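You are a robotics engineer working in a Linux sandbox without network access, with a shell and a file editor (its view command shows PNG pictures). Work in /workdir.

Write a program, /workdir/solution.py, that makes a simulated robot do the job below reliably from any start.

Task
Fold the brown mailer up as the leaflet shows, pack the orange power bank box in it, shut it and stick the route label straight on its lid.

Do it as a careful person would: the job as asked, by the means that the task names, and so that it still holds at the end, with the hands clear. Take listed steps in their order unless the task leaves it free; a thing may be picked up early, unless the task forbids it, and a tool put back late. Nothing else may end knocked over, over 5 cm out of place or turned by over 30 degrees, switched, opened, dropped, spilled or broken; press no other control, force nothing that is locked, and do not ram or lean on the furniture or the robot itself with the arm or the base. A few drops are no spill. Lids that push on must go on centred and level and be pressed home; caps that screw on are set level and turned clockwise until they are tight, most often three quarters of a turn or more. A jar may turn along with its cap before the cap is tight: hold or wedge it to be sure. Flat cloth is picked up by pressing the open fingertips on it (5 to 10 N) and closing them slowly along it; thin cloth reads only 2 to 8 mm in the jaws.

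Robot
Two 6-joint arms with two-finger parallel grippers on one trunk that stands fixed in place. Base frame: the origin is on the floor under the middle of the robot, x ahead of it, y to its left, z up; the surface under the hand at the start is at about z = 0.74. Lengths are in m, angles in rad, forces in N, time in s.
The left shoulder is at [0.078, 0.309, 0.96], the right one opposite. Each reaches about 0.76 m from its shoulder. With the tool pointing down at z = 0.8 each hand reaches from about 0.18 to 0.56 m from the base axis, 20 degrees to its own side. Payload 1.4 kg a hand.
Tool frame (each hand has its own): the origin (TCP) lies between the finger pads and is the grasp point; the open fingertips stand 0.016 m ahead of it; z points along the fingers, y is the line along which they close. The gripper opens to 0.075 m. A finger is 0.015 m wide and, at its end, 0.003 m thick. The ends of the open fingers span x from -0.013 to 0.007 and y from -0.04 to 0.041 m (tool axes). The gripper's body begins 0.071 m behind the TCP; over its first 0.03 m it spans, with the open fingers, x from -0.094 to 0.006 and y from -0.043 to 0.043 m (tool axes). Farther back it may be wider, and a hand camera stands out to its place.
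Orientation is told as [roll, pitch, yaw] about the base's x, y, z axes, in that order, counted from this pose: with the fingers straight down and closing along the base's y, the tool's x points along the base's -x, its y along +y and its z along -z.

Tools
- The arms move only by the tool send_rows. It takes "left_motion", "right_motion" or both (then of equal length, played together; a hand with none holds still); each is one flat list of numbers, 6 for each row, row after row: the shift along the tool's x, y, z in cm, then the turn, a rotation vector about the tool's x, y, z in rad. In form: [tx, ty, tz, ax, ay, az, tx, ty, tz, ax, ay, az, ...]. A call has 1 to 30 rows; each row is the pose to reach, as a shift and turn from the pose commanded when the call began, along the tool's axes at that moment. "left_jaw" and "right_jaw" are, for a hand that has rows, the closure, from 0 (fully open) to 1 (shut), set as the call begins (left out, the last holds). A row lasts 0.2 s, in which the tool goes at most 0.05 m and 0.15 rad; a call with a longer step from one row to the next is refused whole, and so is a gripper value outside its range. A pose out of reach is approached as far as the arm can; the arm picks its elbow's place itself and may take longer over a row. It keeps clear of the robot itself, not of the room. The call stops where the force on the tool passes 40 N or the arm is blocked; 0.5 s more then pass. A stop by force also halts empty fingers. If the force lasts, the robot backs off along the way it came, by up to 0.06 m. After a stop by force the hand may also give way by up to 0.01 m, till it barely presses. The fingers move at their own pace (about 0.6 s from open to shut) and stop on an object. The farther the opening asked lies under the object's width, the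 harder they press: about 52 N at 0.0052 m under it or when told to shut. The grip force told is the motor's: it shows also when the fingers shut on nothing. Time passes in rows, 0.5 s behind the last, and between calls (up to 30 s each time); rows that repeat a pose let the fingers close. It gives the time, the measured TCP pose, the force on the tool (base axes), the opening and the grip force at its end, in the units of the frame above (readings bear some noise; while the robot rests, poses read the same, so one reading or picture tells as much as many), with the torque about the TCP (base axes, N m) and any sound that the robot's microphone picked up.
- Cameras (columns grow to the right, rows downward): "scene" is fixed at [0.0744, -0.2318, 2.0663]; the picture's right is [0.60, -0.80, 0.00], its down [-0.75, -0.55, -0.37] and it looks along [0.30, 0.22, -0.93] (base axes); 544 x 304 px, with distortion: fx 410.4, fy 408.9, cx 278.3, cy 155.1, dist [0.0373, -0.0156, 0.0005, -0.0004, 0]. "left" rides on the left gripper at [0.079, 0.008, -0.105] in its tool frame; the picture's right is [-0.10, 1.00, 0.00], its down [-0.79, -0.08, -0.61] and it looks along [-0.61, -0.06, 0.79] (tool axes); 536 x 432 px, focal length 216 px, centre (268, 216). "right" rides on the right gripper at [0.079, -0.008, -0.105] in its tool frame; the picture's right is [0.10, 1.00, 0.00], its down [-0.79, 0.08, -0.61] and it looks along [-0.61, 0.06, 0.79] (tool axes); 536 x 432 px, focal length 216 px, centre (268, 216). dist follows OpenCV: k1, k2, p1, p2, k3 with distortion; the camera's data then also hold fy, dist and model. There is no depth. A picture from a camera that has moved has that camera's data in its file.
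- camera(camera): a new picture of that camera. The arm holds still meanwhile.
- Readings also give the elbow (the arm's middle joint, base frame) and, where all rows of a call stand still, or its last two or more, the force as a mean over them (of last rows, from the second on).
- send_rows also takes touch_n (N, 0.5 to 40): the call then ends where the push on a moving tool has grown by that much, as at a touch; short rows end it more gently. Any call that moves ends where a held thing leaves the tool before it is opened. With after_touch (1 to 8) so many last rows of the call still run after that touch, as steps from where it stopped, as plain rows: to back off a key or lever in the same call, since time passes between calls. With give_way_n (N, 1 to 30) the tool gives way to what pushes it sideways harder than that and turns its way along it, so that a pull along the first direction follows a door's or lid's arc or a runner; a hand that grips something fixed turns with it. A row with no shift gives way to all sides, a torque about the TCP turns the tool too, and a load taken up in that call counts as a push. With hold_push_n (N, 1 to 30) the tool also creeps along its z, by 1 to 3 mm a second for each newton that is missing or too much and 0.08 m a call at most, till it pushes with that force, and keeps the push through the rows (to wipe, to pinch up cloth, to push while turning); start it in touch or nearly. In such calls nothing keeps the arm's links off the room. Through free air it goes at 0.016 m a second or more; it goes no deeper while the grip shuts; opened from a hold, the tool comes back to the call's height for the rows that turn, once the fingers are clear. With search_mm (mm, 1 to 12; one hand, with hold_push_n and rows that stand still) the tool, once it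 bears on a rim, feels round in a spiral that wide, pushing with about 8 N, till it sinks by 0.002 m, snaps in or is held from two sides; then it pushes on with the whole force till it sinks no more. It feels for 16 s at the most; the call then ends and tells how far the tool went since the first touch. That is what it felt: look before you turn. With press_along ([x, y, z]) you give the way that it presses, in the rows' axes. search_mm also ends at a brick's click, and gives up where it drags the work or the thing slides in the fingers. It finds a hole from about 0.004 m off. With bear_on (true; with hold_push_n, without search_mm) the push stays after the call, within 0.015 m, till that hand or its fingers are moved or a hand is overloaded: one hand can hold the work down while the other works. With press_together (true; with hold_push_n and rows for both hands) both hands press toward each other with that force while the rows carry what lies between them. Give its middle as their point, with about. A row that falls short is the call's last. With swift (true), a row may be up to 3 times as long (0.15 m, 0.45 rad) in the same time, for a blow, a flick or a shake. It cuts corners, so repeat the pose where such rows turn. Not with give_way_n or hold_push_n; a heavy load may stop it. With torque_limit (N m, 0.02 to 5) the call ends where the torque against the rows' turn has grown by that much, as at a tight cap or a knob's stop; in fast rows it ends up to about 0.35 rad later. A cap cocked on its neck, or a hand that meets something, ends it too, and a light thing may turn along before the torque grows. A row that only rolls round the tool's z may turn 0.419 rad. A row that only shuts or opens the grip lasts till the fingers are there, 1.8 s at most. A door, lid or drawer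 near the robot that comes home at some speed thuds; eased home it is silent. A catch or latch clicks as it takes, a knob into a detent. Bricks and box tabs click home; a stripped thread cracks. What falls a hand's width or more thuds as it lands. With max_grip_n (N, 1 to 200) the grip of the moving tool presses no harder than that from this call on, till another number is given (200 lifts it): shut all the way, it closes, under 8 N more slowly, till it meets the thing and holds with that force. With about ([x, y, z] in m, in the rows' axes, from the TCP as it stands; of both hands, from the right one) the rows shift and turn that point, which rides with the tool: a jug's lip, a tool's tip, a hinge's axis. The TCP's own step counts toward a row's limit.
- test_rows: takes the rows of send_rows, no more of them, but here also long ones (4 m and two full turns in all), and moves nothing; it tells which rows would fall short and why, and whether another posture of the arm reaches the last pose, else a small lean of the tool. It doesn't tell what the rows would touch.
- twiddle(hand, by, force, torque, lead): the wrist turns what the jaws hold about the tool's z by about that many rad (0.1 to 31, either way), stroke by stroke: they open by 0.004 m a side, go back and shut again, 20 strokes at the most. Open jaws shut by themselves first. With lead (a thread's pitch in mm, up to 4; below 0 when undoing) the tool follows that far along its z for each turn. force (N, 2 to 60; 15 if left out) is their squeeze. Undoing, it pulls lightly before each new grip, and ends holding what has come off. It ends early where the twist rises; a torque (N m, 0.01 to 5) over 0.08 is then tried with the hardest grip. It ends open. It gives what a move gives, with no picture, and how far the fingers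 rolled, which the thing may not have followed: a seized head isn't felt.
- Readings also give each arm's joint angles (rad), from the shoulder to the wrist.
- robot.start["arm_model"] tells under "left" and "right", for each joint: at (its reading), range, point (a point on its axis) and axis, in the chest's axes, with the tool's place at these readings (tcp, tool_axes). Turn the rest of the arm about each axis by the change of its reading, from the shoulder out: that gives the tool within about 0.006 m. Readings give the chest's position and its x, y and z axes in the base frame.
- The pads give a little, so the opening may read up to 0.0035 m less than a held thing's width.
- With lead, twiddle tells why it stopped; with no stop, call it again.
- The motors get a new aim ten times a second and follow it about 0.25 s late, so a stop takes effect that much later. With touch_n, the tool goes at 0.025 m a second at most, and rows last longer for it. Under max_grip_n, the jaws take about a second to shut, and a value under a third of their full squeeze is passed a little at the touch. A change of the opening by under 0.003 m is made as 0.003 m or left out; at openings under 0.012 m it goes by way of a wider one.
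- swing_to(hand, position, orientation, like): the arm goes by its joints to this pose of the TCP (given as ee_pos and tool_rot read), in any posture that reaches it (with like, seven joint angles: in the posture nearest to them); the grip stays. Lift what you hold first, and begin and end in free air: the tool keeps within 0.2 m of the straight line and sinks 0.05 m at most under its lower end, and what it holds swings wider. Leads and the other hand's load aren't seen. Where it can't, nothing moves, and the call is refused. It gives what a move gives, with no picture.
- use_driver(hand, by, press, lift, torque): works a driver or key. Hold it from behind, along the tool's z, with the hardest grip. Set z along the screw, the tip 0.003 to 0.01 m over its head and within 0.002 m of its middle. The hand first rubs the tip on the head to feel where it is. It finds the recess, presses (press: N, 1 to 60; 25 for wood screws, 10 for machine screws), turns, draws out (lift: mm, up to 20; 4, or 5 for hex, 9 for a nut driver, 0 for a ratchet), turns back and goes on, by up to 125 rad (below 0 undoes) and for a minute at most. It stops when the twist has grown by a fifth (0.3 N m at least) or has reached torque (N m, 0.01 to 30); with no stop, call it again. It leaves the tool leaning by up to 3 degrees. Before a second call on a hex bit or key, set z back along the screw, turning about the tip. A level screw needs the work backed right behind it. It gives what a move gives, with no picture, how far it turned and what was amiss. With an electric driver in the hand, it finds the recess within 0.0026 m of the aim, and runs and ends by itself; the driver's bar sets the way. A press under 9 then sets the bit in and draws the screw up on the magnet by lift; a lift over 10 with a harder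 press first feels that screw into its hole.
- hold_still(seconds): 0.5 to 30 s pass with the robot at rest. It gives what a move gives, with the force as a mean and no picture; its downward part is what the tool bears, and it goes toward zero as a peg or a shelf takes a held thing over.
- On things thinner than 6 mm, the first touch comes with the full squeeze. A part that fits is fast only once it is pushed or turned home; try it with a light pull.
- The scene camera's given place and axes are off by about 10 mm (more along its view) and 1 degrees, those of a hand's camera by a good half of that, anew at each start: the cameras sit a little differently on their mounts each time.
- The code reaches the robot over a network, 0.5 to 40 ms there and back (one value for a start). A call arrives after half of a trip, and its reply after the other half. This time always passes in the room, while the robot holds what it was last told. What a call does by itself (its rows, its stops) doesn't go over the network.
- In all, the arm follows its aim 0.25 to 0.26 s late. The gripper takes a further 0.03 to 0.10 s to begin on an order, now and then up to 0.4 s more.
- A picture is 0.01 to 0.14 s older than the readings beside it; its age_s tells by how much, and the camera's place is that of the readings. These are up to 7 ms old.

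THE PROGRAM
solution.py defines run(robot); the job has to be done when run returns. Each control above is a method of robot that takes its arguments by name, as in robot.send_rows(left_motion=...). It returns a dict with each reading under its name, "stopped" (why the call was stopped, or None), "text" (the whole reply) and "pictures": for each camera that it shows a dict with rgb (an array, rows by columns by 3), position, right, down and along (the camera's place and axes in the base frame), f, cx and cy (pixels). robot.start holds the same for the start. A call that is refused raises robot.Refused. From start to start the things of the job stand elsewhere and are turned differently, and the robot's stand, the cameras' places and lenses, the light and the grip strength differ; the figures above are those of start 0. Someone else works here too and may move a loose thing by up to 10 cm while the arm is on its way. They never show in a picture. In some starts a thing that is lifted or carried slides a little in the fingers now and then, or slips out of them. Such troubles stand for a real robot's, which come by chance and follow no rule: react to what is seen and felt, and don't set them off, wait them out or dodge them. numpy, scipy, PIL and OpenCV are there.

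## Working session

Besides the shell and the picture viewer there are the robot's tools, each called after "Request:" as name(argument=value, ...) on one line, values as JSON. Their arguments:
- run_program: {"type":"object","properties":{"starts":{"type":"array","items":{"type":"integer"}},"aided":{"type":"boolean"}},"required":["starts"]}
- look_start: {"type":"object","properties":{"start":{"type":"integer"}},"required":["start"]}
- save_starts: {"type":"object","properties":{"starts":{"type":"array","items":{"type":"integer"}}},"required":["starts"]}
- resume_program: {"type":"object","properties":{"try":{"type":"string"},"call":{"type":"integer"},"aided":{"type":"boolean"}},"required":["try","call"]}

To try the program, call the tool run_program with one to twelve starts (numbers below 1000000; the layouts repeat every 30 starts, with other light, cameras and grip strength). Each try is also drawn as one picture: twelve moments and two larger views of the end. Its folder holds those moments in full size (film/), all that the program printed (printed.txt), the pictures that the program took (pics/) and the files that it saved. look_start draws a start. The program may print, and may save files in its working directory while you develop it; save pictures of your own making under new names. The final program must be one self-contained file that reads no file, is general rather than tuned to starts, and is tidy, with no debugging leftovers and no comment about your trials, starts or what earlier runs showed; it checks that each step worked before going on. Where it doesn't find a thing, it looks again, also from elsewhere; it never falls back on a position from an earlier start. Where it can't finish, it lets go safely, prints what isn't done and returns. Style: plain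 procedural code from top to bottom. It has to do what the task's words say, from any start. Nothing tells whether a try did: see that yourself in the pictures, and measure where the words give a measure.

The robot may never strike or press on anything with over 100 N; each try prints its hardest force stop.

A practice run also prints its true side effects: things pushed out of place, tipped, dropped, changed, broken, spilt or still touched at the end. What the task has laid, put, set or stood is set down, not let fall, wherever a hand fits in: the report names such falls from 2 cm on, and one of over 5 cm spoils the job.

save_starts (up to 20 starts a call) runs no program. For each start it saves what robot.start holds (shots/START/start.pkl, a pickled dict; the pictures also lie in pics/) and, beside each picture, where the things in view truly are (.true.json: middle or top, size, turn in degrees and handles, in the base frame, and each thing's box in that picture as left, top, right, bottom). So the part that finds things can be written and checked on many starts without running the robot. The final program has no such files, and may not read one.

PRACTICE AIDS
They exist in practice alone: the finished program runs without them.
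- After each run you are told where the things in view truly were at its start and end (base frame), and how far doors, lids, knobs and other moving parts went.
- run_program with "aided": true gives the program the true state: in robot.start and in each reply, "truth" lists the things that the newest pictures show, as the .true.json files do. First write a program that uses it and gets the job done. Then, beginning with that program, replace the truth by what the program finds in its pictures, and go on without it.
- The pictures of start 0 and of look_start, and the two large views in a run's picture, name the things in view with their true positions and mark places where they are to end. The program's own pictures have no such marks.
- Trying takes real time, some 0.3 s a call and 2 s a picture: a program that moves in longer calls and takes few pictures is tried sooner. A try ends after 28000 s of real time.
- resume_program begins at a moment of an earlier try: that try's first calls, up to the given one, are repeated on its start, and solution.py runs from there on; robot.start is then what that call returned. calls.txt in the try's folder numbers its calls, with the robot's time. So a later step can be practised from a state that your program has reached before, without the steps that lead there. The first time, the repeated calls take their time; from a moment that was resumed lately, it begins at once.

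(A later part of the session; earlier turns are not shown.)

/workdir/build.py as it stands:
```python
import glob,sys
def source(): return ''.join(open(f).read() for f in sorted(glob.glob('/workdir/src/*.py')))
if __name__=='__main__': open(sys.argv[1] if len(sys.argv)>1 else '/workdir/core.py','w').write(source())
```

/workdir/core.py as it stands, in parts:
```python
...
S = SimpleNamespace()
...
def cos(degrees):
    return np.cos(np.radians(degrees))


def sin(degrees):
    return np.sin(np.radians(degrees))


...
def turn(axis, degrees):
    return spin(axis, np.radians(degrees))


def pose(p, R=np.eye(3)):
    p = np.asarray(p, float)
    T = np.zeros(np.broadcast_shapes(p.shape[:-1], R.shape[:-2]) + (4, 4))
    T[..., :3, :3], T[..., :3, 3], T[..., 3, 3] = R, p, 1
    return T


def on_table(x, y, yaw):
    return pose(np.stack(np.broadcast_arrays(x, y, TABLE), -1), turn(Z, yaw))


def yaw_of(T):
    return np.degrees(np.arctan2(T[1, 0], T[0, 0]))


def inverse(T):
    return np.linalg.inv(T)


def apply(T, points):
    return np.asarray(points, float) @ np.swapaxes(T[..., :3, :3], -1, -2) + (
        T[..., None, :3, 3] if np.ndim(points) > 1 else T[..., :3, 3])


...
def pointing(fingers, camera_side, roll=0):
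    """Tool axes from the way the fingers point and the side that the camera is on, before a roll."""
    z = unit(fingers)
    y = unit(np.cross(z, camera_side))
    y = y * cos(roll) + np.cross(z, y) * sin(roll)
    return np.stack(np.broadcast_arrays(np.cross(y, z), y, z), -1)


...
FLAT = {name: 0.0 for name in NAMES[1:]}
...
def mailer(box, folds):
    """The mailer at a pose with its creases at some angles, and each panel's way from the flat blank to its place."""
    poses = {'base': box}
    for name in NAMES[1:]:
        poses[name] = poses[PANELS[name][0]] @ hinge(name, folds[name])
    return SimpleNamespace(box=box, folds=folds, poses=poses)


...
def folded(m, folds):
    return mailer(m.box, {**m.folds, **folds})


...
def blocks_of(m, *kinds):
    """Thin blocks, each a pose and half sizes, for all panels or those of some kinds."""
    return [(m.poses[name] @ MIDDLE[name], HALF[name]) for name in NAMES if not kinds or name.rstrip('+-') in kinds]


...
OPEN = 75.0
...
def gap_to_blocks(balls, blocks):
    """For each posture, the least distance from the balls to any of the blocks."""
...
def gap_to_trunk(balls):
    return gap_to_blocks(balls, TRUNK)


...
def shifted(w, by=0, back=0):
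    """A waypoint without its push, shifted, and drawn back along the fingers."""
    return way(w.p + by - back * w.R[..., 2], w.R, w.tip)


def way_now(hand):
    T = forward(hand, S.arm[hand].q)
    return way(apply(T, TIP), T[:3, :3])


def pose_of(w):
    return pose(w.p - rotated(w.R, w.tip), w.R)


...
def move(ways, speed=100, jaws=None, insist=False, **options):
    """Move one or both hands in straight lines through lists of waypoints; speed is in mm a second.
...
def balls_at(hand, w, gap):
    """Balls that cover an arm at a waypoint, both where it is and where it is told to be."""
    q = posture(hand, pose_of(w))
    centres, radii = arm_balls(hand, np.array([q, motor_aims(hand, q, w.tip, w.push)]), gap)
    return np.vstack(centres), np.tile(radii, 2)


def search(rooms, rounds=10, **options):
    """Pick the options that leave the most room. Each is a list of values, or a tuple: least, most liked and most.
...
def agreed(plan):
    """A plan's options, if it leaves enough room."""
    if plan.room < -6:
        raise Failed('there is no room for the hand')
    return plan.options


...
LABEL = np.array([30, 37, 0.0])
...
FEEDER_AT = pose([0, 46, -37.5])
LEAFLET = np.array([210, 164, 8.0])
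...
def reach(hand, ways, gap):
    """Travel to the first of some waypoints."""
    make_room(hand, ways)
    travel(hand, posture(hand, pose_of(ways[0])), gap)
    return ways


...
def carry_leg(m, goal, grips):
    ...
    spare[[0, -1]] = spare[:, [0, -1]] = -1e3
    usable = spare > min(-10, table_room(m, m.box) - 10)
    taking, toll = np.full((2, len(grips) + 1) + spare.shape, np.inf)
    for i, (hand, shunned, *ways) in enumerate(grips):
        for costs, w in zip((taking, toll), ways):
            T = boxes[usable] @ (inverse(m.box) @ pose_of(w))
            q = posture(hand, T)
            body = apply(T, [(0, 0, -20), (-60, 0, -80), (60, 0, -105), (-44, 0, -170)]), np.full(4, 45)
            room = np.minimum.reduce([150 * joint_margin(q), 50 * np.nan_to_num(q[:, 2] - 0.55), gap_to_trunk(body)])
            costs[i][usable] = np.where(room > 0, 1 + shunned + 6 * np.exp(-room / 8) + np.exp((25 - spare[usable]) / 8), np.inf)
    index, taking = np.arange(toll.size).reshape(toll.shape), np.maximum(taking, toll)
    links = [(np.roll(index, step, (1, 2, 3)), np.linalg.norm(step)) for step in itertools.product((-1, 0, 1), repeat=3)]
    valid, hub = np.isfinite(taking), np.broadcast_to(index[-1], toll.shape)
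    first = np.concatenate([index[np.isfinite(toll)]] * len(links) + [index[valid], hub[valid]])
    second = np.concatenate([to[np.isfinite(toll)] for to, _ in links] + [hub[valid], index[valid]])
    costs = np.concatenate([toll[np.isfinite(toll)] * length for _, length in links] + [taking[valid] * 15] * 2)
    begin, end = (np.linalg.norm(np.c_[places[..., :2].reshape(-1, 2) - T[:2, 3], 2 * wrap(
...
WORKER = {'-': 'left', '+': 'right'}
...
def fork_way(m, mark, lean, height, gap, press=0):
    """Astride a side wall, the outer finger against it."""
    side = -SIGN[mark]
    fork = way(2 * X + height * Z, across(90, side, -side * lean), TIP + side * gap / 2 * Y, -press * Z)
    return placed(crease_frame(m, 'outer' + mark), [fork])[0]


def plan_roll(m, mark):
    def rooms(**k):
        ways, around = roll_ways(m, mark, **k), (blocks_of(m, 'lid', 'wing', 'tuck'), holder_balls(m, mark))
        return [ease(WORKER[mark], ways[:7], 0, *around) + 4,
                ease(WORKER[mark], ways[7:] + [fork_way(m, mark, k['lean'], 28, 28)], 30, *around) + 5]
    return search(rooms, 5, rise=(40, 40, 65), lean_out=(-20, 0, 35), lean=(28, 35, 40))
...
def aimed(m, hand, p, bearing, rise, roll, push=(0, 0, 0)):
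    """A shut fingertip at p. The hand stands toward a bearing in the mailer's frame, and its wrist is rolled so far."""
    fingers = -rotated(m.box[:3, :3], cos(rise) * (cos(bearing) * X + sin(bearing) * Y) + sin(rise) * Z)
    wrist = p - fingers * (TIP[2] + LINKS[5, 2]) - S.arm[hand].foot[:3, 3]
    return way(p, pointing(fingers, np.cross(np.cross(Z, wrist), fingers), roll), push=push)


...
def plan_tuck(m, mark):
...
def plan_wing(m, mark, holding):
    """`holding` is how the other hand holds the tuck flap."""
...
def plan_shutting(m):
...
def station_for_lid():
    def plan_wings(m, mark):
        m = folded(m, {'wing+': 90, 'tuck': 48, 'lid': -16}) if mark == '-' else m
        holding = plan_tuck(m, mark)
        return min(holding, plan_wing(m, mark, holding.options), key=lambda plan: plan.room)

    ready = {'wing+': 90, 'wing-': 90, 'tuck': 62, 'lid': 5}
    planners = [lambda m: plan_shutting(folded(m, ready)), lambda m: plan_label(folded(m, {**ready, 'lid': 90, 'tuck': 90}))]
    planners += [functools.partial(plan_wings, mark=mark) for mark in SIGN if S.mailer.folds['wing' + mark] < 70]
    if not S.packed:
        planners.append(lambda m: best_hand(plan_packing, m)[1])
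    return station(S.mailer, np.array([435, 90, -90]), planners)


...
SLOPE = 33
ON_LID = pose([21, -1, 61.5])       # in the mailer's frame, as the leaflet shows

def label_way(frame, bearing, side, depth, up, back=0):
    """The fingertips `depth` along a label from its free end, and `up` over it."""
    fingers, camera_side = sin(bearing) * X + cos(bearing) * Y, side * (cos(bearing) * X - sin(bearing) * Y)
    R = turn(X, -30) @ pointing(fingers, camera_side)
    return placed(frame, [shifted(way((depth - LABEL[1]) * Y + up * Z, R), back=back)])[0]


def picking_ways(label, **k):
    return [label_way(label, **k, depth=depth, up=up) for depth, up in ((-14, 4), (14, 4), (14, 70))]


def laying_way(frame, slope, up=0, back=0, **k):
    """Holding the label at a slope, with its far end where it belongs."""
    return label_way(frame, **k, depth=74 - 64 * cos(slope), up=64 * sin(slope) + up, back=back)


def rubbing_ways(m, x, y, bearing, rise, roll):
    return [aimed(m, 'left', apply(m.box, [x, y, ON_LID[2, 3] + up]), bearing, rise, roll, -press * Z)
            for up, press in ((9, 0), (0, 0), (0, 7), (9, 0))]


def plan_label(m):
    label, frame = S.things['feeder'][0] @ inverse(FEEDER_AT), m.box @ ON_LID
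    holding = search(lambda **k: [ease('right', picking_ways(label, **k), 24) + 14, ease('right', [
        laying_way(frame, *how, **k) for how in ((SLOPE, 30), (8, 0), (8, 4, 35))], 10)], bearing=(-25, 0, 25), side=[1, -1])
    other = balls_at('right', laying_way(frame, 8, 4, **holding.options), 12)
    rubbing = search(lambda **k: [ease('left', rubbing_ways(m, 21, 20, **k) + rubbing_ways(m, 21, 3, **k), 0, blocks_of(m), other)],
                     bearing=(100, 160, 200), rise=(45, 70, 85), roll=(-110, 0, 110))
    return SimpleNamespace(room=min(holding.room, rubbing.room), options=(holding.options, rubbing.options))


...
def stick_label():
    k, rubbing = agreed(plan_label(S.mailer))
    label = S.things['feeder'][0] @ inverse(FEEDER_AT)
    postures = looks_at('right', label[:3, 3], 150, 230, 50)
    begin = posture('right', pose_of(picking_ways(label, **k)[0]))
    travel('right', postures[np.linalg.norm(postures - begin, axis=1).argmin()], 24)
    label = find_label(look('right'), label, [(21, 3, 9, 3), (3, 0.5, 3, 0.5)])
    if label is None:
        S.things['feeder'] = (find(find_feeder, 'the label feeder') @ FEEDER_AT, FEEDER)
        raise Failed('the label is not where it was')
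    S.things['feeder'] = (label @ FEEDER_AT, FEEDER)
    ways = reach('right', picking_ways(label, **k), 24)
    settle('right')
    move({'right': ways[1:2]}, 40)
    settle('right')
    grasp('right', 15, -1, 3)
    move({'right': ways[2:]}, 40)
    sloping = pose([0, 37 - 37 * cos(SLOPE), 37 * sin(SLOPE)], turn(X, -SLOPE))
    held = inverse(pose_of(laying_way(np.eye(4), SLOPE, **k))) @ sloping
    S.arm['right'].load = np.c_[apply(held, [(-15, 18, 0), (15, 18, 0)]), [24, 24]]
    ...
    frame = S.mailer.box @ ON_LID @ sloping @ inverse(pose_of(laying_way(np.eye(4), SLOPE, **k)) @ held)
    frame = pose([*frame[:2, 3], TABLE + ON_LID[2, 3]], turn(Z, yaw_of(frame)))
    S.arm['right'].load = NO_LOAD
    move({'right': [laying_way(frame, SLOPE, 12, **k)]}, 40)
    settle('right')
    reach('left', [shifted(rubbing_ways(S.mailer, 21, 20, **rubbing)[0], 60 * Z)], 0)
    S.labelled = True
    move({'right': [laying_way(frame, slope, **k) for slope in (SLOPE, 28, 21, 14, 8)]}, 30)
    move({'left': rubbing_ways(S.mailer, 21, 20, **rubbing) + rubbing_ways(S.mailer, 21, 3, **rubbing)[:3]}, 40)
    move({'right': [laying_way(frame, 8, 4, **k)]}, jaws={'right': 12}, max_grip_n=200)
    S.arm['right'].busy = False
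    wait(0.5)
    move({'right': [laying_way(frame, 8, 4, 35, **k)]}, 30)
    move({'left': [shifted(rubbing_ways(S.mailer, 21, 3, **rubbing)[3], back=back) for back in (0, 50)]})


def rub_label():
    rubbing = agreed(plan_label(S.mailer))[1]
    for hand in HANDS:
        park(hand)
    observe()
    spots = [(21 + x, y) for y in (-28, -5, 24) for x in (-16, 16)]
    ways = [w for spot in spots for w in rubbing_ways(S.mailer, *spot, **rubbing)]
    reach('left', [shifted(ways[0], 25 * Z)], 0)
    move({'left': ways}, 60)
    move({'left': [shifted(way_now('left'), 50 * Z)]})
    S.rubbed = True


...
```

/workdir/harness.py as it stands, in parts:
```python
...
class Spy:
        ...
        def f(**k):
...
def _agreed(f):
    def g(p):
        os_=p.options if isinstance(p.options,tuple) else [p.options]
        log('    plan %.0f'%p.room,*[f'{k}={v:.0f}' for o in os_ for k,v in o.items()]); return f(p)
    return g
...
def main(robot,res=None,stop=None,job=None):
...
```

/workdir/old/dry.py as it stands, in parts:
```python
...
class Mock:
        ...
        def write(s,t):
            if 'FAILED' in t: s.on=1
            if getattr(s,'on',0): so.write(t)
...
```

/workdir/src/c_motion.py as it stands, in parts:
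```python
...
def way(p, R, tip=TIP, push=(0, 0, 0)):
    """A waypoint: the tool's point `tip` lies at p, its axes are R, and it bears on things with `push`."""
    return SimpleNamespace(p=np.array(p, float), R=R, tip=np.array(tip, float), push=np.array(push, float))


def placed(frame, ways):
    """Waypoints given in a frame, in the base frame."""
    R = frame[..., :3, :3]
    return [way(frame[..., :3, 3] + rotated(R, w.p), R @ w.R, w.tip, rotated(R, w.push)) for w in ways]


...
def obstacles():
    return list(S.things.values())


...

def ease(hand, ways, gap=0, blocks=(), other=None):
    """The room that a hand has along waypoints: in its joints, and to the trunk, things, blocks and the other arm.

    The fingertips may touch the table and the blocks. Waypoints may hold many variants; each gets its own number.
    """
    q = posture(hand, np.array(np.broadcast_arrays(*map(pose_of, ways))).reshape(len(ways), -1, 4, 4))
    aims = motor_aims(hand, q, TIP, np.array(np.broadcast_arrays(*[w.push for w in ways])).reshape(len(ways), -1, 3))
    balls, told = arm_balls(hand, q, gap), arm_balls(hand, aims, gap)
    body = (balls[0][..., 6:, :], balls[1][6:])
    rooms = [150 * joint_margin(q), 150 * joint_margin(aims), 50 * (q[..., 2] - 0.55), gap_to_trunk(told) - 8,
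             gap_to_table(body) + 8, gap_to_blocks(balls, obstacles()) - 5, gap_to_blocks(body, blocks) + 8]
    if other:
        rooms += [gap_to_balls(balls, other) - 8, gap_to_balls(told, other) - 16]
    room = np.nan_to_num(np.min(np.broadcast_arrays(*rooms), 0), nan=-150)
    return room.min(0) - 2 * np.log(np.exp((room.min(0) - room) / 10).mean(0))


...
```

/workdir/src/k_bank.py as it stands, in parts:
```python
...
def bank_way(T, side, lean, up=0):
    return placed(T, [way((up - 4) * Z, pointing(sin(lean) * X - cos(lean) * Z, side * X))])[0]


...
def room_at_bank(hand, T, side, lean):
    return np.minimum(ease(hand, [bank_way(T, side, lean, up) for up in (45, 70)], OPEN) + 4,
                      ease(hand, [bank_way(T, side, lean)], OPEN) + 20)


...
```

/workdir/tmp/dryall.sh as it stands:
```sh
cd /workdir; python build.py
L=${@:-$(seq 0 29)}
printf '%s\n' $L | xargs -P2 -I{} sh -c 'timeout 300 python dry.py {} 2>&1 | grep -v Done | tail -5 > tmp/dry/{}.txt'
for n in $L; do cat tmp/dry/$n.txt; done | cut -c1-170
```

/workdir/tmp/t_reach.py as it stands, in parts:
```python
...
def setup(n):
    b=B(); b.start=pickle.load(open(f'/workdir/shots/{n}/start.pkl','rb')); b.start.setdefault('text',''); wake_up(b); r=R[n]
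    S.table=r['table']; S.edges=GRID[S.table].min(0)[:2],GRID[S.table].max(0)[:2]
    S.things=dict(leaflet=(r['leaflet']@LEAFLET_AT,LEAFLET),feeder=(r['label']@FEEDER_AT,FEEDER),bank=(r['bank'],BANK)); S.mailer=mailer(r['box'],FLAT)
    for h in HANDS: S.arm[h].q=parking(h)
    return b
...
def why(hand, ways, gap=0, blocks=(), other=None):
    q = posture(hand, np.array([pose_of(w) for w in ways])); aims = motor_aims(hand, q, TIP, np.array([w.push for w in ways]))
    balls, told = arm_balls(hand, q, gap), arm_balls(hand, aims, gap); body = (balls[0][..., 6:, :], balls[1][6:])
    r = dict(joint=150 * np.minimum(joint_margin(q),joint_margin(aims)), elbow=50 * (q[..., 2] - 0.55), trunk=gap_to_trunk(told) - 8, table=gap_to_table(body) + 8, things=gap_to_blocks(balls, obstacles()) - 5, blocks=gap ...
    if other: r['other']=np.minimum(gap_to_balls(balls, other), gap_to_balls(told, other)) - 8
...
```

```bash
cd /workdir; grep -A14 'stick_label at' tmp/dry/4/log.txt | head -16; cat > tmp/t_l.py <<'E'
import sys; sys.path.insert(0,'/workdir/tmp')
from t_reach import *
F={**FLAT,**{k+s:90 for k in ('front ear','back ear','outer','top','inner','wing') for s in '+-'},'front':90,'back':90,'lid':90,'tuck':90}
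for n,b in ((4,(410,200,-92)),(16,(375,50,-80)),(16,(435,90,-90)),(1,(410,200,-92)),(1,(435,90,-90)),(1,(450,120,-75))):
    setup(n); del S.things['bank']; m=mailer(on_table(*b),F); p=plan_label(m); k,r=p.options; label=S.things['feeder'][0]@inverse(FEEDER_AT); frame=m.box@ON_LID
    print(n,b,'label',label[:2,3],'%.0f'%yaw_of(label),'%.0f'%p.room,[{k:round(float(v)) for k,v in o.items()} for o in p.options])
    print(' pick'); why('right',picking_ways(label,**k),24)
    print(' lay'); why('right',[laying_way(frame,*how,**k) for how in ((SLOPE,30),(8,0),(8,4,35))],10)
    o=balls_at('right',laying_way(frame,8,4,**k),12)
    print(' rub'); w=rubbing_ways(m,21,20,**r)+rubbing_ways(m,21,3,**r); why('left',w,0,blocks_of(m),o)
    a=balls_at('left',w[6],0); d=np.linalg.norm(a[0][:,None]-o[0],axis=-1)-a[1][:,None]-o[1]; print('  pair',np.unravel_index(d.argmin(),d.shape),len(a[1]),d.min())
E
python tmp/t_l.py
```

```text
== 269 stick_label at (410,200,-92) t=578 cpu=39
    plan 1 bearing=-12 side=1 bearing=143 rise=70 roll=-9
  270 stick_label:2359>travel 
!! 270 stick_label went wrong: the right hand cannot reach its goal
  271 back_off:1391>move 
  272 back_off:1391>move 
  obs 272  
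== 272 stick_label at (410,200,-92) t=585 cpu=40
    plan 1 bearing=-12 side=1 bearing=143 rise=68 roll=-9
  273 stick_label:2359>travel 
!! 273 stick_label went wrong: the right hand cannot reach its goal
  274 back_off:1391>move 
  275 back_off:1391>move 
  obs 275  
== 275 stick_label at (410,200,-92) t=587 cpu=40
    plan 1 bearing=-12 side=1 bearing=144 rise=69 roll=-9
4 (410, 200, -92) label [ 421. -354.] -77 1 [{'bearing': -12, 'side': 1}, {'bearing': 141, 'rise': 70, 'roll': -7}]
 pick
    joint [-15.  -5.   1.] [2 2 5]
    trunk [-8. 12. 24.] 
    things [29.  9. 53.] 
 lay
    trunk [30. 13. 12.] 
 rub
    blocks [36. 27. 27. 36. 36. 27. 27. 36.] 
    other [30. 33. 27. 30. 14. 16. 16. 14.] 
  pair (np.int64(3), np.int64(1)) 82 23.747165168099997
16 (375, 50, -80) label [ 352. -405.] -101 -7 [{'bearing': -13, 'side': -1}, {'bearing': 158, 'rise': 70, 'roll': -42}]
 pick
    joint [-18. -10.  -0.] [2 2 2]
    trunk [-19. -22.   7.] 
    things [29.  9. 53.] 
 lay
    joint [16. 14.  9.] [5 5 5]
    trunk [42.  7. -9.] 
 rub
    blocks [38. 29. 29. 38. 38. 29. 29. 38.] 
    other [28. 29. 29. 28. 11. 13. 13. 11.] 
  pair (np.int64(3), np.int64(41)) 82 20.65123412498084
16 (435, 90, -90) label [ 352. -405.] -101 -7 [{'bearing': -15, 'side': -1}, {'bearing': 160, 'rise': 67, 'roll': -26}]
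 pick
    joint [-13.  -5.   4.] [2 2 2]
    trunk [-19. -22.  15.] 
    things [29.  9. 53.] 
 lay
    joint [ 0. -2. -8.] [5 5 5]
    trunk [58. 49. 24.] 
 rub
    elbow [23. 24. 24. 23. 30. 31. 31. 30.] 
    blocks [36. 27. 27. 36. 37. 28. 28. 37.] 
    other [29. 30. 30. 29. 12. 14. 14. 12.] 
  pair (np.int64(3), np.int64(41)) 82 21.66321609258938
1 (410, 200, -92) label [ 536. -284.] -67 9 [{'bearing': -4, 'side': 1}, {'bearing': 140, 'rise': 69, 'roll': -7}]
 pick
    joint [26. 31. 31.] [5 5 5]
    things [29. 10. 54.] 
 lay
    elbow [17. 20. 23.] 
    trunk [35. 17. 18.] 
 rub
    elbow [30. 30. 30. 30. 37. 37. 37. 37.] 
    blocks [35. 26. 26. 35. 35. 26. 26. 35.] 
    other [31. 33. 27. 31. 14. 16. 16. 14.] 
  pair (np.int64(71), np.int64(54)) 82 23.962297996578414
1 (435, 90, -90) label [ 536. -284.] -67 7 [{'bearing': 0, 'side': 1}, {'bearing': 149, 'rise': 69, 'roll': -51}]
 pick
    things [29. 10. 54.] 
 lay
    trunk [40. 36. 24.] 
 rub
    elbow [20. 21. 21. 20. 28. 29. 29. 28.] 
    blocks [34. 25. 25. 34. 34. 25. 25. 34.] 
    other [29. 30. 29. 29. 12. 14. 14. 12.] 
  pair (np.int64(2), np.int64(42)) 82 22.245477138148587
1 (450, 120, -75) label [ 536. -284.] -67 6 [{'bearing': 0, 'side': 1}, {'bearing': 145, 'rise': 66, 'roll': -3}]
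 pick
    things [29. 10. 54.] 
 lay
 rub
    elbow [15. 16. 16. 15. 23. 24. 24. 23.] 
    blocks [38. 30. 30. 38. 39. 30. 30. 39.] 
    other [29. 30. 28. 29. 12. 14. 14. 12.] 
  pair (np.int64(3), np.int64(42)) 82 21.622143766250076
```

```bash
cd /workdir; python - <<'E'
def sub(p,*pairs):
    s=open(p).read()
    for a,b in pairs:
        assert a in s,(p,a)
        s=s.replace(a,b)
    open(p,'w').write(s)
sub('src/c_motion.py',("def ease(hand, ways, gap=0, blocks=(), other=None):","def ease(hand, ways, gap=0, blocks=(), other=None, at=None):"),
("    The fingertips may touch the table and the blocks. Waypoints may hold many variants; each gets its own number.",
 "    The fingertips may touch the table and the blocks, and the hand may come close to the thing that it is `at`.\n    Waypoints may hold many variants; each gets its own number."),
("gap_to_blocks(balls, obstacles()) - 5, gap_to_blocks(body, blocks) + 8]","gap_to_blocks(body, blocks) + 8]\n    rooms += [gap_to_blocks(balls, [block]) + (12 if name == at else -5) for name, block in S.things.items()]"))
sub('src/k_bank.py',('''    return np.minimum(ease(hand, [bank_way(T, side, lean, up) for up in (45, 70)], OPEN) + 4,
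                      ease(hand, [bank_way(T, side, lean)], OPEN) + 20)
''','''    return ease(hand, [bank_way(T, side, lean, up) for up in (3, 65)], OPEN, at='bank')
'''))
E
python build.py; cat > tmp/t_l2.py <<'E'
import sys; sys.path.insert(0,'/workdir/tmp')
from t_reach import *
def lw(frame,bearing,side,depth,up,tilt):
    fingers, camera_side = sin(bearing) * X + cos(bearing) * Y, side * (cos(bearing) * X - sin(bearing) * Y)
    R = turn(X, -tilt) @ pointing(fingers, camera_side)
    return placed(frame, [way((depth - LABEL[1]) * Y + up * Z, R)])[0]
for n in range(30):
    setup(n); del S.things['bank']; label=S.things['feeder'][0]@inverse(FEEDER_AT); out=[]
    for tilt in (30,45,60):
        for lim in (20,50):
            best=max((ease('right',[lw(label,b,s,d,u,tilt) for d,u in ((-8,8),(14,4),(14,50))],24,at='feeder')[0]-abs(b)/10,b,s) for b in range(-lim,lim+1,10) for s in (1,-1))
            out.append('%4.0f(%3d,%2d)'%best)
        out.append('|')
    print('%2d'%n,label[:2,3],'%4.0f'%yaw_of(label),*out)
E
python tmp/t_l2.py
```

```text
 0 [ 513. -342.] -119   28(  0, 1)   28(  0, 1) |   26(  0, 1)   26(  0, 1) |   24(  0, 1)   24(  0, 1) |
 1 [ 536. -284.]  -67   28(  0,-1)   28(  0,-1) |   26(  0,-1)   26(  0,-1) |   24(  0,-1)   24(  0,-1) |
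 2 [ 546. -262.]  -60   28(  0,-1)   28(  0,-1) |   26(  0,-1)   26(  0,-1) |   24(  0,-1)   24(  0,-1) |
 3 [ 445. -258.] -114   28(  0, 1)   28(  0, 1) |   26(  0, 1)   26(  0, 1) |   24(  0, 1)   24(  0, 1) |
 4 [ 421. -354.]  -77   26(-10,-1)   26(-10,-1) |   26(  0,-1)   26(  0,-1) |   24(  0,-1)   24(  0,-1) |
 5 [ 375. -413.]  -69   25(-20,-1)   25(-20,-1) |   26(  0,-1)   26(  0,-1) |   24(  0,-1)   24(  0,-1) |
 6 [ 505. -451.]  -62   28(  0,-1)   28(  0,-1) |   26(  0,-1)   26(  0,-1) |   23(  0,-1)   23(  0,-1) |
 7 [ 498. -277.]  -53   28(  0,-1)   28(  0,-1) |   26(  0,-1)   26(  0,-1) |   24(  0,-1)   24(  0,-1) |
 8 [ 382. -210.]  -62   21(-20,-1)   25(-30,-1) |   24(-20,-1)   24(-20,-1) |   23(  0,-1)   23(  0,-1) |
 9 [ 472. -212.]  -76   26(-20,-1)   26(-20,-1) |   26(  0,-1)   26(  0,-1) |   24(  0,-1)   24(  0,-1) |
10 [ 625. -289.]  -60   28(  0,-1)   28(  0,-1) |   26(  0,-1)   26(  0,-1) |   23(  0,-1)   23(  0,-1) |
11 [ 507. -169.] -126   28(  0, 1)   28(  0, 1) |   26(  0, 1)   26(  0, 1) |   23(  0, 1)   23(  0, 1) |
12 [ 428. -401.]  -54   28(  0,-1)   28(  0,-1) |   26(  0,-1)   26(  0,-1) |   24(  0,-1)   24(  0,-1) |
13 [ 410. -364.] -126   27( 10, 1)   27( 10, 1) |   26(  0, 1)   26(  0, 1) |   24(  0, 1)   24(  0, 1) |
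14 [ 404. -242.]  -64   26(-20,-1)   26(-20,-1) |   25(-10,-1)   25(-10,-1) |   24(  0,-1)   24(  0,-1) |
15 [ 678. -298.]  -93   28(  0,-1)   28(  0,-1) |   26(  0,-1)   26(  0,-1) |   23(  0,-1)   23(  0,-1) |
16 [ 352. -405.] -101  -24(-20,-1)   14( 50, 1) |   17(-20,-1)   18( 50, 1) |   22(-10,-1)   22(-10,-1) |
17 [ 710. -286.] -124   27(-10, 1)   27(-10, 1) |   23(-20, 1)   23(-20, 1) |   10(-20, 1)   19(-30, 1) |
18 [ 529. -360.] -112   28(  0, 1)   28(  0, 1) |   26(  0, 1)   26(  0, 1) |   24(  0, 1)   24(  0, 1) |
19 [ 519. -117.]  -99   28(  0, 1)   28(  0, 1) |   26(  0, 1)   26(  0, 1) |   24(  0, 1)   24(  0, 1) |
20 [ 513. -206.]  -59   28(  0,-1)   28(  0,-1) |   26(  0,-1)   26(  0,-1) |   24(  0,-1)   24(  0,-1) |
21 [ 489. -269.]  -70   27(  0,-1)   27(  0,-1) |   26(  0,-1)   26(  0,-1) |   24(  0,-1)   24(  0,-1) |
22 [ 483. -341.]  -88   26(-10,-1)   26(-10,-1) |   26(  0,-1)   26(  0,-1) |   24(  0, 1)   24(  0, 1) |
23 [ 411. -183.] -125   28(  0, 1)   28(  0, 1) |   26(  0, 1)   26(  0, 1) |   24(  0, 1)   24(  0, 1) |
24 [ 478. -367.]  -55   28(  0,-1)   28(  0,-1) |   26(  0,-1)   26(  0,-1) |   24(  0,-1)   24(  0,-1) |
25 [ 504. -318.]  -55   28(  0,-1)   28(  0,-1) |   26(  0,-1)   26(  0,-1) |   24(  0,-1)   24(  0,-1) |
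26 [ 432. -438.]  -62   28(  0,-1)   28(  0,-1) |   26(  0,-1)   26(  0,-1) |   24(  0,-1)   24(  0,-1) |
27 [ 364. -382.] -121   22( 20, 1)   24( 30, 1) |   24( 20, 1)   24( 20, 1) |   23(  0, 1)   23(  0, 1) |
28 [ 462. -218.] -110   28(  0, 1)   28(  0, 1) |   26(  0, 1)   26(  0, 1) |   24(  0, 1)   24(  0, 1) |
29 [ 404. -318.] -113   26( 20, 1)   26( 20, 1) |   25( 10, 1)   25( 10, 1) |   24(  0, 1)   24(  0, 1) |
```

```bash
cd /workdir; cat > tmp/t_l3.py <<'E'
import sys; sys.path.insert(0,'/workdir/tmp')
from t_reach import *
setup(13); S.things={'leaflet':(pose([2000,0,0]),LEAFLET)}
F={**FLAT,**{k+s:90 for k in ('front ear','back ear','outer','top','inner') for s in '+-'},'front':90,'back':90,'lid':-16}
print('x y: per yaw -105 -90 -75 -60: lay(s=-1,b=-20) lay(-1,0) lay(1,0) lay(1,20) | tuck+ wing+ tuck- wing- shut')
for x in (410,450):
  for y in (0,60,120,180):
    out=[]
    for yaw in (-105,-90,-75,-60):
        m=mailer(on_table(x,y,yaw),F); fr=m.box@ON_LID
        lay=[ease('right',[laying_way(fr,*how,bearing=b,side=s) for how in ((SLOPE,30),(8,0),(8,4,35))],10)[0] for s,b in ((-1,-20),(-1,0),(1,0),(1,20))]
        t=plan_tuck(m,'+'); w=plan_wing(m,'+',t.options); m2=folded(m,{'wing+':90,'tuck':48}); t2=plan_tuck(m2,'-'); w2=plan_wing(m2,'-',t2.options); sh=plan_shutting(folded(m,{'wing+':90,'wing-':90,'tuck':62,'lid':5}))
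        out.append(' '.join('%3.0f'%max(-99,min(v,25)) for v in lay)+' :'+' '.join('%3.0f'%max(-99,p.room) for p in (min(t,w,key=lambda p:p.room),min(t2,w2,key=lambda p:p.room),sh)))
    print(x,'%3d'%y,' | '.join(out))
E
python tmp/t_l3.py
```

```text
x y: per yaw -105 -90 -75 -60: lay(s=-1,b=-20) lay(-1,0) lay(1,0) lay(1,20) | tuck+ wing+ tuck- wing- shut
410   0 -36 -99  25   7 : 25  12  14 |   6 -34   9  25 : 25   1  15 |   9  13   3   4 : 25 -20  14 |  25  13  10  -6 :-99 -33  15
410  60 -50 -99  25 -99 : 25   9  14 |   1 -51  13  25 : 26   3  15 |  25  10   5   9 : 25   6  15 |  25  25  12  -3 :-99 -27  15
410 120 -62 -99  12 -99 : 25   8  11 |  -9 -65  16 -99 : 25  12  16 |  25  -2   8  13 : 25  12  16 |  25  25  14  -1 :-99  16  16
410 180 -71 -99 -99 -99 : 22   8   9 | -17 -76  19 -99 : 25  17  15 |  20 -11  10   3 : 25  25  16 |  25  25  15   2 :-99  25  17
450   0 -21 -91  25  10 : 25 -99   9 |  22 -16  25  25 : 25  20  15 |  25  25  25  25 :-99  -3  15 |  25  25  25  25 :-99 -26  16
450  60 -35 -99  25 -99 : 25 -99  10 |  10 -32  25  25 : 25  20  15 |  25  21  25  25 :-99   5  15 |  25  25  25  25 :-99  11  16
450 120 -46 -99   9 -99 : 25 -99  11 |   0 -46  25 -99 : 25  25  15 |  25  10  25  25 : 25  25  16 |  25  25  25  25 :-99  24  16
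450 180 -56 -99 -99 -99 : 25 -99   6 |  -8 -58  18 -99 : 25  25  13 |  25   0  25  -7 :-99  25  17 |  25  25  25  25 :-99  25  17
```

```bash
cd /workdir; cat > tmp/sub.py <<'E'
def sub(p,*pairs):
    p='/workdir/src/'+[f for f in __import__('os').listdir('/workdir/src') if f.startswith(p)][0] if '/' not in p else p
    s=open(p).read()
    for a,b in pairs:
        assert a in s,(p,a)
        assert s.count(a)==1,(p,a,s.count(a))
        s=s.replace(a,b)
    open(p,'w').write(s)
E
PYTHONPATH=tmp python - <<'E'
from sub import sub
sub('m_',("def label_way(frame, bearing, side, depth, up, back=0):","def label_way(frame, bearing, side, depth, up, back=0, tilt=30):"),
("R = turn(X, -30) @","R = turn(X, -np.asarray(tilt)[..., 0] if np.ndim(tilt) else -tilt) @"),
('''def picking_ways(label, **k):
    return [label_way(label, **k, depth=depth, up=up) for depth, up in ((-14, 4), (14, 4), (14, 70))]
''','''def picking_ways(label, tilt, **k):
    return [label_way(label, **k, depth=depth, up=up + 12 * cos(tilt), tilt=tilt) for depth, up in ((-12, -6.4), (14, -6.4), (14, 55))]
'''),
('''    holding = search(lambda **k: [ease('right', picking_ways(label, **k), 24) + 14, ease('right', [
        laying_way(frame, *how, **k) for how in ((SLOPE, 30), (8, 0), (8, 4, 35))], 10)], bearing=(-25, 0, 25), side=[1, -1])
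    other = balls_at('right', laying_way(frame, 8, 4, **holding.options), 12)
    rubbing = search(lambda **k: [ease('left', rubbing_ways(m, 21, 20, **k) + rubbing_ways(m, 21, 3, **k), 0, blocks_of(m), other)],
                     bearing=(100, 160, 200), rise=(45, 70, 85), roll=(-110, 0, 110))
    return SimpleNamespace(room=min(holding.room, rubbing.room), options=(holding.options, rubbing.options))
''','''    holding = search(lambda tilt, **k: [ease('right', picking_ways(label, tilt, **k), 24, at='feeder'), ease('right', [
        laying_way(frame, *how, **k) for how in ((SLOPE, 30), (8, 0), (8, 4, 35))], 10)],
        tilt=(30, 30, 50), bearing=(-28, 0, 28), side=[1, -1])
    tilt = holding.options.pop('tilt')
    other = balls_at('right', laying_way(frame, 8, 4, **holding.options), 12)
    rubbing = search(lambda **k: [ease('left', rubbing_ways(m, 21, 20, **k) + rubbing_ways(m, 21, 7, **k), 0, blocks_of(m), other) + 5],
                     bearing=(100, 160, 200), rise=(45, 70, 85), roll=(-110, 0, 110))
    return SimpleNamespace(room=min(holding.room, rubbing.room), options=(tilt, holding.options, rubbing.options))
'''),
("    k, rubbing = agreed(plan_label(S.mailer))\n","    tilt, k, rubbing = agreed(plan_label(S.mailer))\n"),
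("pose_of(picking_ways(label, **k)[0])","pose_of(picking_ways(label, tilt, **k)[0])"),
("reach('right', picking_ways(label, **k), 24)","reach('right', picking_ways(label, tilt, **k), 24)"),
("rubbing_ways(S.mailer, 21, 3, **rubbing)[:3]","rubbing_ways(S.mailer, 21, 7, **rubbing)[:3]"),
("rubbing_ways(S.mailer, 21, 3, **rubbing)[3]","rubbing_ways(S.mailer, 21, 7, **rubbing)[3]"),
("agreed(plan_label(S.mailer))[1]","agreed(plan_label(S.mailer))[2]"))
sub('l_',("np.array([435, 90, -90])","np.array([425, 130, -82])"))
sub('j_',("ways[7:] + [fork_way(m, mark, k['lean'], 28, 28)], 30, *around) + 5]","ways[7:] + [fork_way(m, mark, k['lean'], 28, 28)], 30, *around) + 5,\n                ease(WORKER[mark], [fork_way(m, mark, k['lean'], 14, 10, 12)], 10) + 8]"))
sub('h_',("gap_to_trunk(body)])","gap_to_trunk(body) - 12])"))
sub('/workdir/harness.py',("for o in os_ for k,v in o.items()]","for o in os_ for k,v in (o if isinstance(o,dict) else {'_':o}).items()]"))
sub('m_',("R = turn(X, -np.asarray(tilt)[..., 0] if np.ndim(tilt) else -tilt) @ pointing(fingers, camera_side)","R = turn(X, -np.squeeze(tilt)) @ pointing(fingers, camera_side)"))
E
bash tmp/dryall.sh
```

```text
0 cabyfr(410,60,0) cabyfr(410,20,-85) cabysi(410,200,-92) low: [] t=649 calls=294 cpu=26
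1 cabyfr(410,60,0) cabyfr(410,60,0) cabyfr(410,20,-85) cabysi(410,200,-92) low: [] t=677 calls=316 cpu=26
2 cabyfr(410,60,0) cabyfr(410,60,0) cabyfr(410,20,-85) cabysi(410,200,-92) low: [] t=689 calls=317 cpu=27
3 cabyfr(410,60,0) cabyfr(410,60,-85) cabysi(410,200,-92) low: [] t=638 calls=294 cpu=25
4 cabyfr(410,60,0) cabyfr(410,20,-85) cabysi(410,200,-92) low: [] t=649 calls=295 cpu=26
  ! carry_by_front:1606>gather>land>move right trunk -4 hands 453 things 177
5 shbl cabyfr(390,60,0) cabyfr(410,20,-85) cabysi(410,200,-92) cabysi(425,130,-82) low: [] t=670 calls=303 cpu=32
6 cabyfr(410,60,0) cabyfr(410,20,-85) cabysi(410,200,-92) cabysi(425,130,-82) low: [] t=663 calls=301 cpu=31
7 cabyfr(410,60,0) cabyfr(410,40,-85) cabysi(410,200,-92) cabysi(425,130,-82) low: [] t=663 calls=299 cpu=31
8 cabyfr(390,220,10) cabyfr(450,60,-55) cabysi(410,220,-102) cabysi(425,130,-82) low: ['5', '7'] t=665 calls=300 cpu=42
9 cabyfr(410,60,0) cabyfr(390,100,-75) cabyfr(390,100,-75) cabysi(410,120,-102) cabysi(425,190,-92) low: [] t=667 calls=306 cpu=35
10 cabyfr(410,60,0) cabyfr(410,20,-85) cabysi(410,200,-92) low: [] t=668 calls=297 cpu=27
11 cabyfr(410,60,0) cabyfr(390,100,-75) cabyfr(390,100,-75) cabysi(410,120,-102) cabysi(445,70,-82) low: [] t=660 calls=306 cpu=35
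12 cabyfr(410,60,0) cabyfr(410,20,-85) cabysi(430,180,-102) cabysi(425,130,-82) low: [] t=673 calls=300 cpu=33
13 cabyfr(410,60,0) cabyfr(410,20,-85) cabysi(410,200,-92) low: [] t=657 calls=297 cpu=26
14 cabyfr(390,60,0) cabyfr(390,100,-75) cabysi(410,200,-112) cabysi(425,130,-82) low: [] t=681 calls=302 cpu=35
15 shbl cabyfr(430,60,0) cabyfr(430,60,0) cabyfr(430,20,-85) low: ['6'] t=704 calls=323 cpu=28
16 cabyfr(410,60,0) cabyfr(410,20,-85) cabysi(410,200,-92) cabysi(425,130,-82) low: [] t=649 calls=298 cpu=34
17 cabyfr(430,60,0) cabyfr(430,20,-85) low: ['6'] t=676 calls=297 cpu=25
18 cabyfr(410,60,0) cabyfr(410,20,-85) cabysi(410,200,-92) low: [] t=647 calls=295 cpu=29
  ! stick_label:2391>move right trunk 48 hands 4 things 205
292 rub_label went wrong: the left hand cannot reach [454.  97. 860.]
293 While backing off: the left hand cannot reach [465. 111. 864.]
19 cabyfr(410,60,0) cabyfr(390,100,-85) cabysi(410,80,-112) cabysi(425,130,-82) low: [] t=669 calls=302 cpu=37
20 cabyfr(390,60,0) cabyfr(390,60,0) cabyfr(390,20,-95) cabysi(410,200,-92) low: [] t=671 calls=316 cpu=28
21 cabyfr(370,140,10) cabyfr(370,140,10) cabyfr(410,40,-85) cabysi(410,200,-92) low: ['3', '5'] t=664 calls=318 cpu=40
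22 cabyfr(410,60,0) cabyfr(410,20,-85) cabysi(410,200,-92) low: [] t=649 calls=296 cpu=28
23 cabyfr(410,140,0) cabyfr(430,80,-55) cabysi(410,200,-92) low: [] t=652 calls=298 cpu=29
24 cabyfr(410,60,0) cabyfr(410,20,-85) cabysi(410,200,-92) cabysi(425,130,-82) low: [] t=649 calls=298 cpu=32
25 cabyfr(410,60,0) cabyfr(410,60,0) cabyfr(410,20,-85) cabysi(410,200,-92) cabysi(425,130,-82) low: [] t=683 calls=319 cpu=33
26 cabyfr(424,-50,28) cabyfr(390,60,0) cabyfr(410,20,-85) cabysi(410,200,-92) cabysi(425,130,-82) low: [] t=665 calls=308 cpu=34
  ! stick_label:2391>move right trunk 49 hands 3 things 345
  ! stick_label:2394>move right trunk 47 hands 4 things 351
292 rub_label went wrong: the left hand cannot reach [454.  97. 860.]
293 While backing off: the left hand cannot reach [465. 111. 864.]
27 cabyfr(410,60,0) cabyfr(410,20,-85) cabysi(410,200,-92) cabysi(425,130,-82) low: [] t=670 calls=302 cpu=35
284 stick_label went wrong: the left hand cannot reach its goal
296 stick_label went wrong: the left hand cannot reach its goal
308 stick_label went wrong: the left hand cannot reach its goal
311 Not done: the label is not on the lid
28 cabyfr(410,60,0) cabyfr(410,100,-75) cabysi(410,140,-102) low: [] t=673 calls=316 cpu=30
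29 cabyfr(410,60,0) cabyfr(410,20,-85) cabysi(410,200,-92) low: [] t=647 calls=295 cpu=31
```

```bash
cd /workdir; PYTHONPATH=tmp python - <<'E'
from sub import sub
sub('m_',("""    return [aimed(m, 'left', apply(m.box, [x, y, ON_LID[2, 3] + up]), bearing, rise, roll, -press * Z)
            for up, press in ((9, 0), (0, 0), (0, 7), (9, 0))]
""","""    ways = [aimed(m, 'left', apply(m.box, [x, y, ON_LID[2, 3] + up]), bearing, rise, roll, -press * Z)
            for up, press in ((9, 0), (0, 0), (0, 7), (9, 0))]
    return [shifted(ways[0], 20 * Z, 35)] + ways
"""),
("rubbing_ways(m, 21, 20, **k) + rubbing_ways(m, 21, 7, **k), 0, blocks_of(m), other) + 5],",
 "rubbing_ways(m, 21, 20, **k) + rubbing_ways(m, 21, 7, **k), 0, blocks_of(m), other) + 5,\n                                  ease('left', rubbing_ways(m, 37, -28, **k)) + 5],"),
("reach('left', [shifted(rubbing_ways(S.mailer, 21, 20, **rubbing)[0], 60 * Z)], 0)","reach('left', rubbing_ways(S.mailer, 21, 20, **rubbing), 0)"),
("rubbing_ways(S.mailer, 21, 20, **rubbing) + rubbing_ways(S.mailer, 21, 7, **rubbing)[:3]","rubbing_ways(S.mailer, 21, 20, **rubbing) + rubbing_ways(S.mailer, 21, 7, **rubbing)[1:4]"),
("[shifted(rubbing_ways(S.mailer, 21, 7, **rubbing)[3], back=back) for back in (0, 50)]","rubbing_ways(S.mailer, 21, 7, **rubbing)[1::-1]"),
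("""    spots = [(21 + x, y) for y in (-28, -5, 24) for x in (-16, 16)]
    ways = [w for spot in spots for w in rubbing_ways(S.mailer, *spot, **rubbing)]
    reach('left', [shifted(ways[0], 25 * Z)], 0)
    move({'left': ways}, 60)
    move({'left': [shifted(way_now('left'), 50 * Z)]})
""","""    dabs = [rubbing_ways(S.mailer, 21 + x, y, **rubbing) for y in (-28, -5, 24) for x in (-16, 16)]
    reach('left', dabs[0], 0)
    move({'left': [w for ways in dabs for w in ways[1:]] + dabs[-1][:1]}, 60)
"""))
E
bash tmp/dryall.sh 19 27 28 22 17 15 5 0
cat > solution.py <<'E'
import sys; sys.path.insert(0,'/workdir')
import harness
def run(robot): harness.main(robot, stop=lambda name,args: name=='fold_ear')
E
```

```text
19 cabyfr(410,60,0) cabyfr(390,100,-85) cabysi(410,80,-112) cabysi(425,130,-82) low: [] t=649 calls=296 cpu=39
  ! stick_label:2393>move right trunk 49 hands 3 things 345
27 cabyfr(410,60,0) cabyfr(410,20,-85) cabysi(410,200,-92) cabysi(425,130,-82) low: [] t=649 calls=296 cpu=37
28 cabyfr(410,60,0) cabyfr(410,100,-75) cabysi(410,140,-102) low: [] t=666 calls=299 cpu=32
22 cabyfr(410,60,0) cabyfr(410,20,-85) cabysi(410,200,-92) low: [] t=649 calls=295 cpu=32
17 cabyfr(430,60,0) cabyfr(430,20,-85) low: ['6'] t=676 calls=297 cpu=26
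15 shbl cabyfr(430,60,0) cabyfr(430,60,0) cabyfr(430,20,-85) low: ['6'] t=704 calls=323 cpu=29
  ! carry_by_front:1606>gather>land>move right trunk -4 hands 453 things 177
5 shbl cabyfr(390,60,0) cabyfr(410,20,-85) cabysi(410,200,-92) cabysi(425,130,-82) low: [] t=670 calls=303 cpu=36
0 cabyfr(410,60,0) cabyfr(410,20,-85) cabysi(410,200,-92) low: [] t=650 calls=293 cpu=29
```

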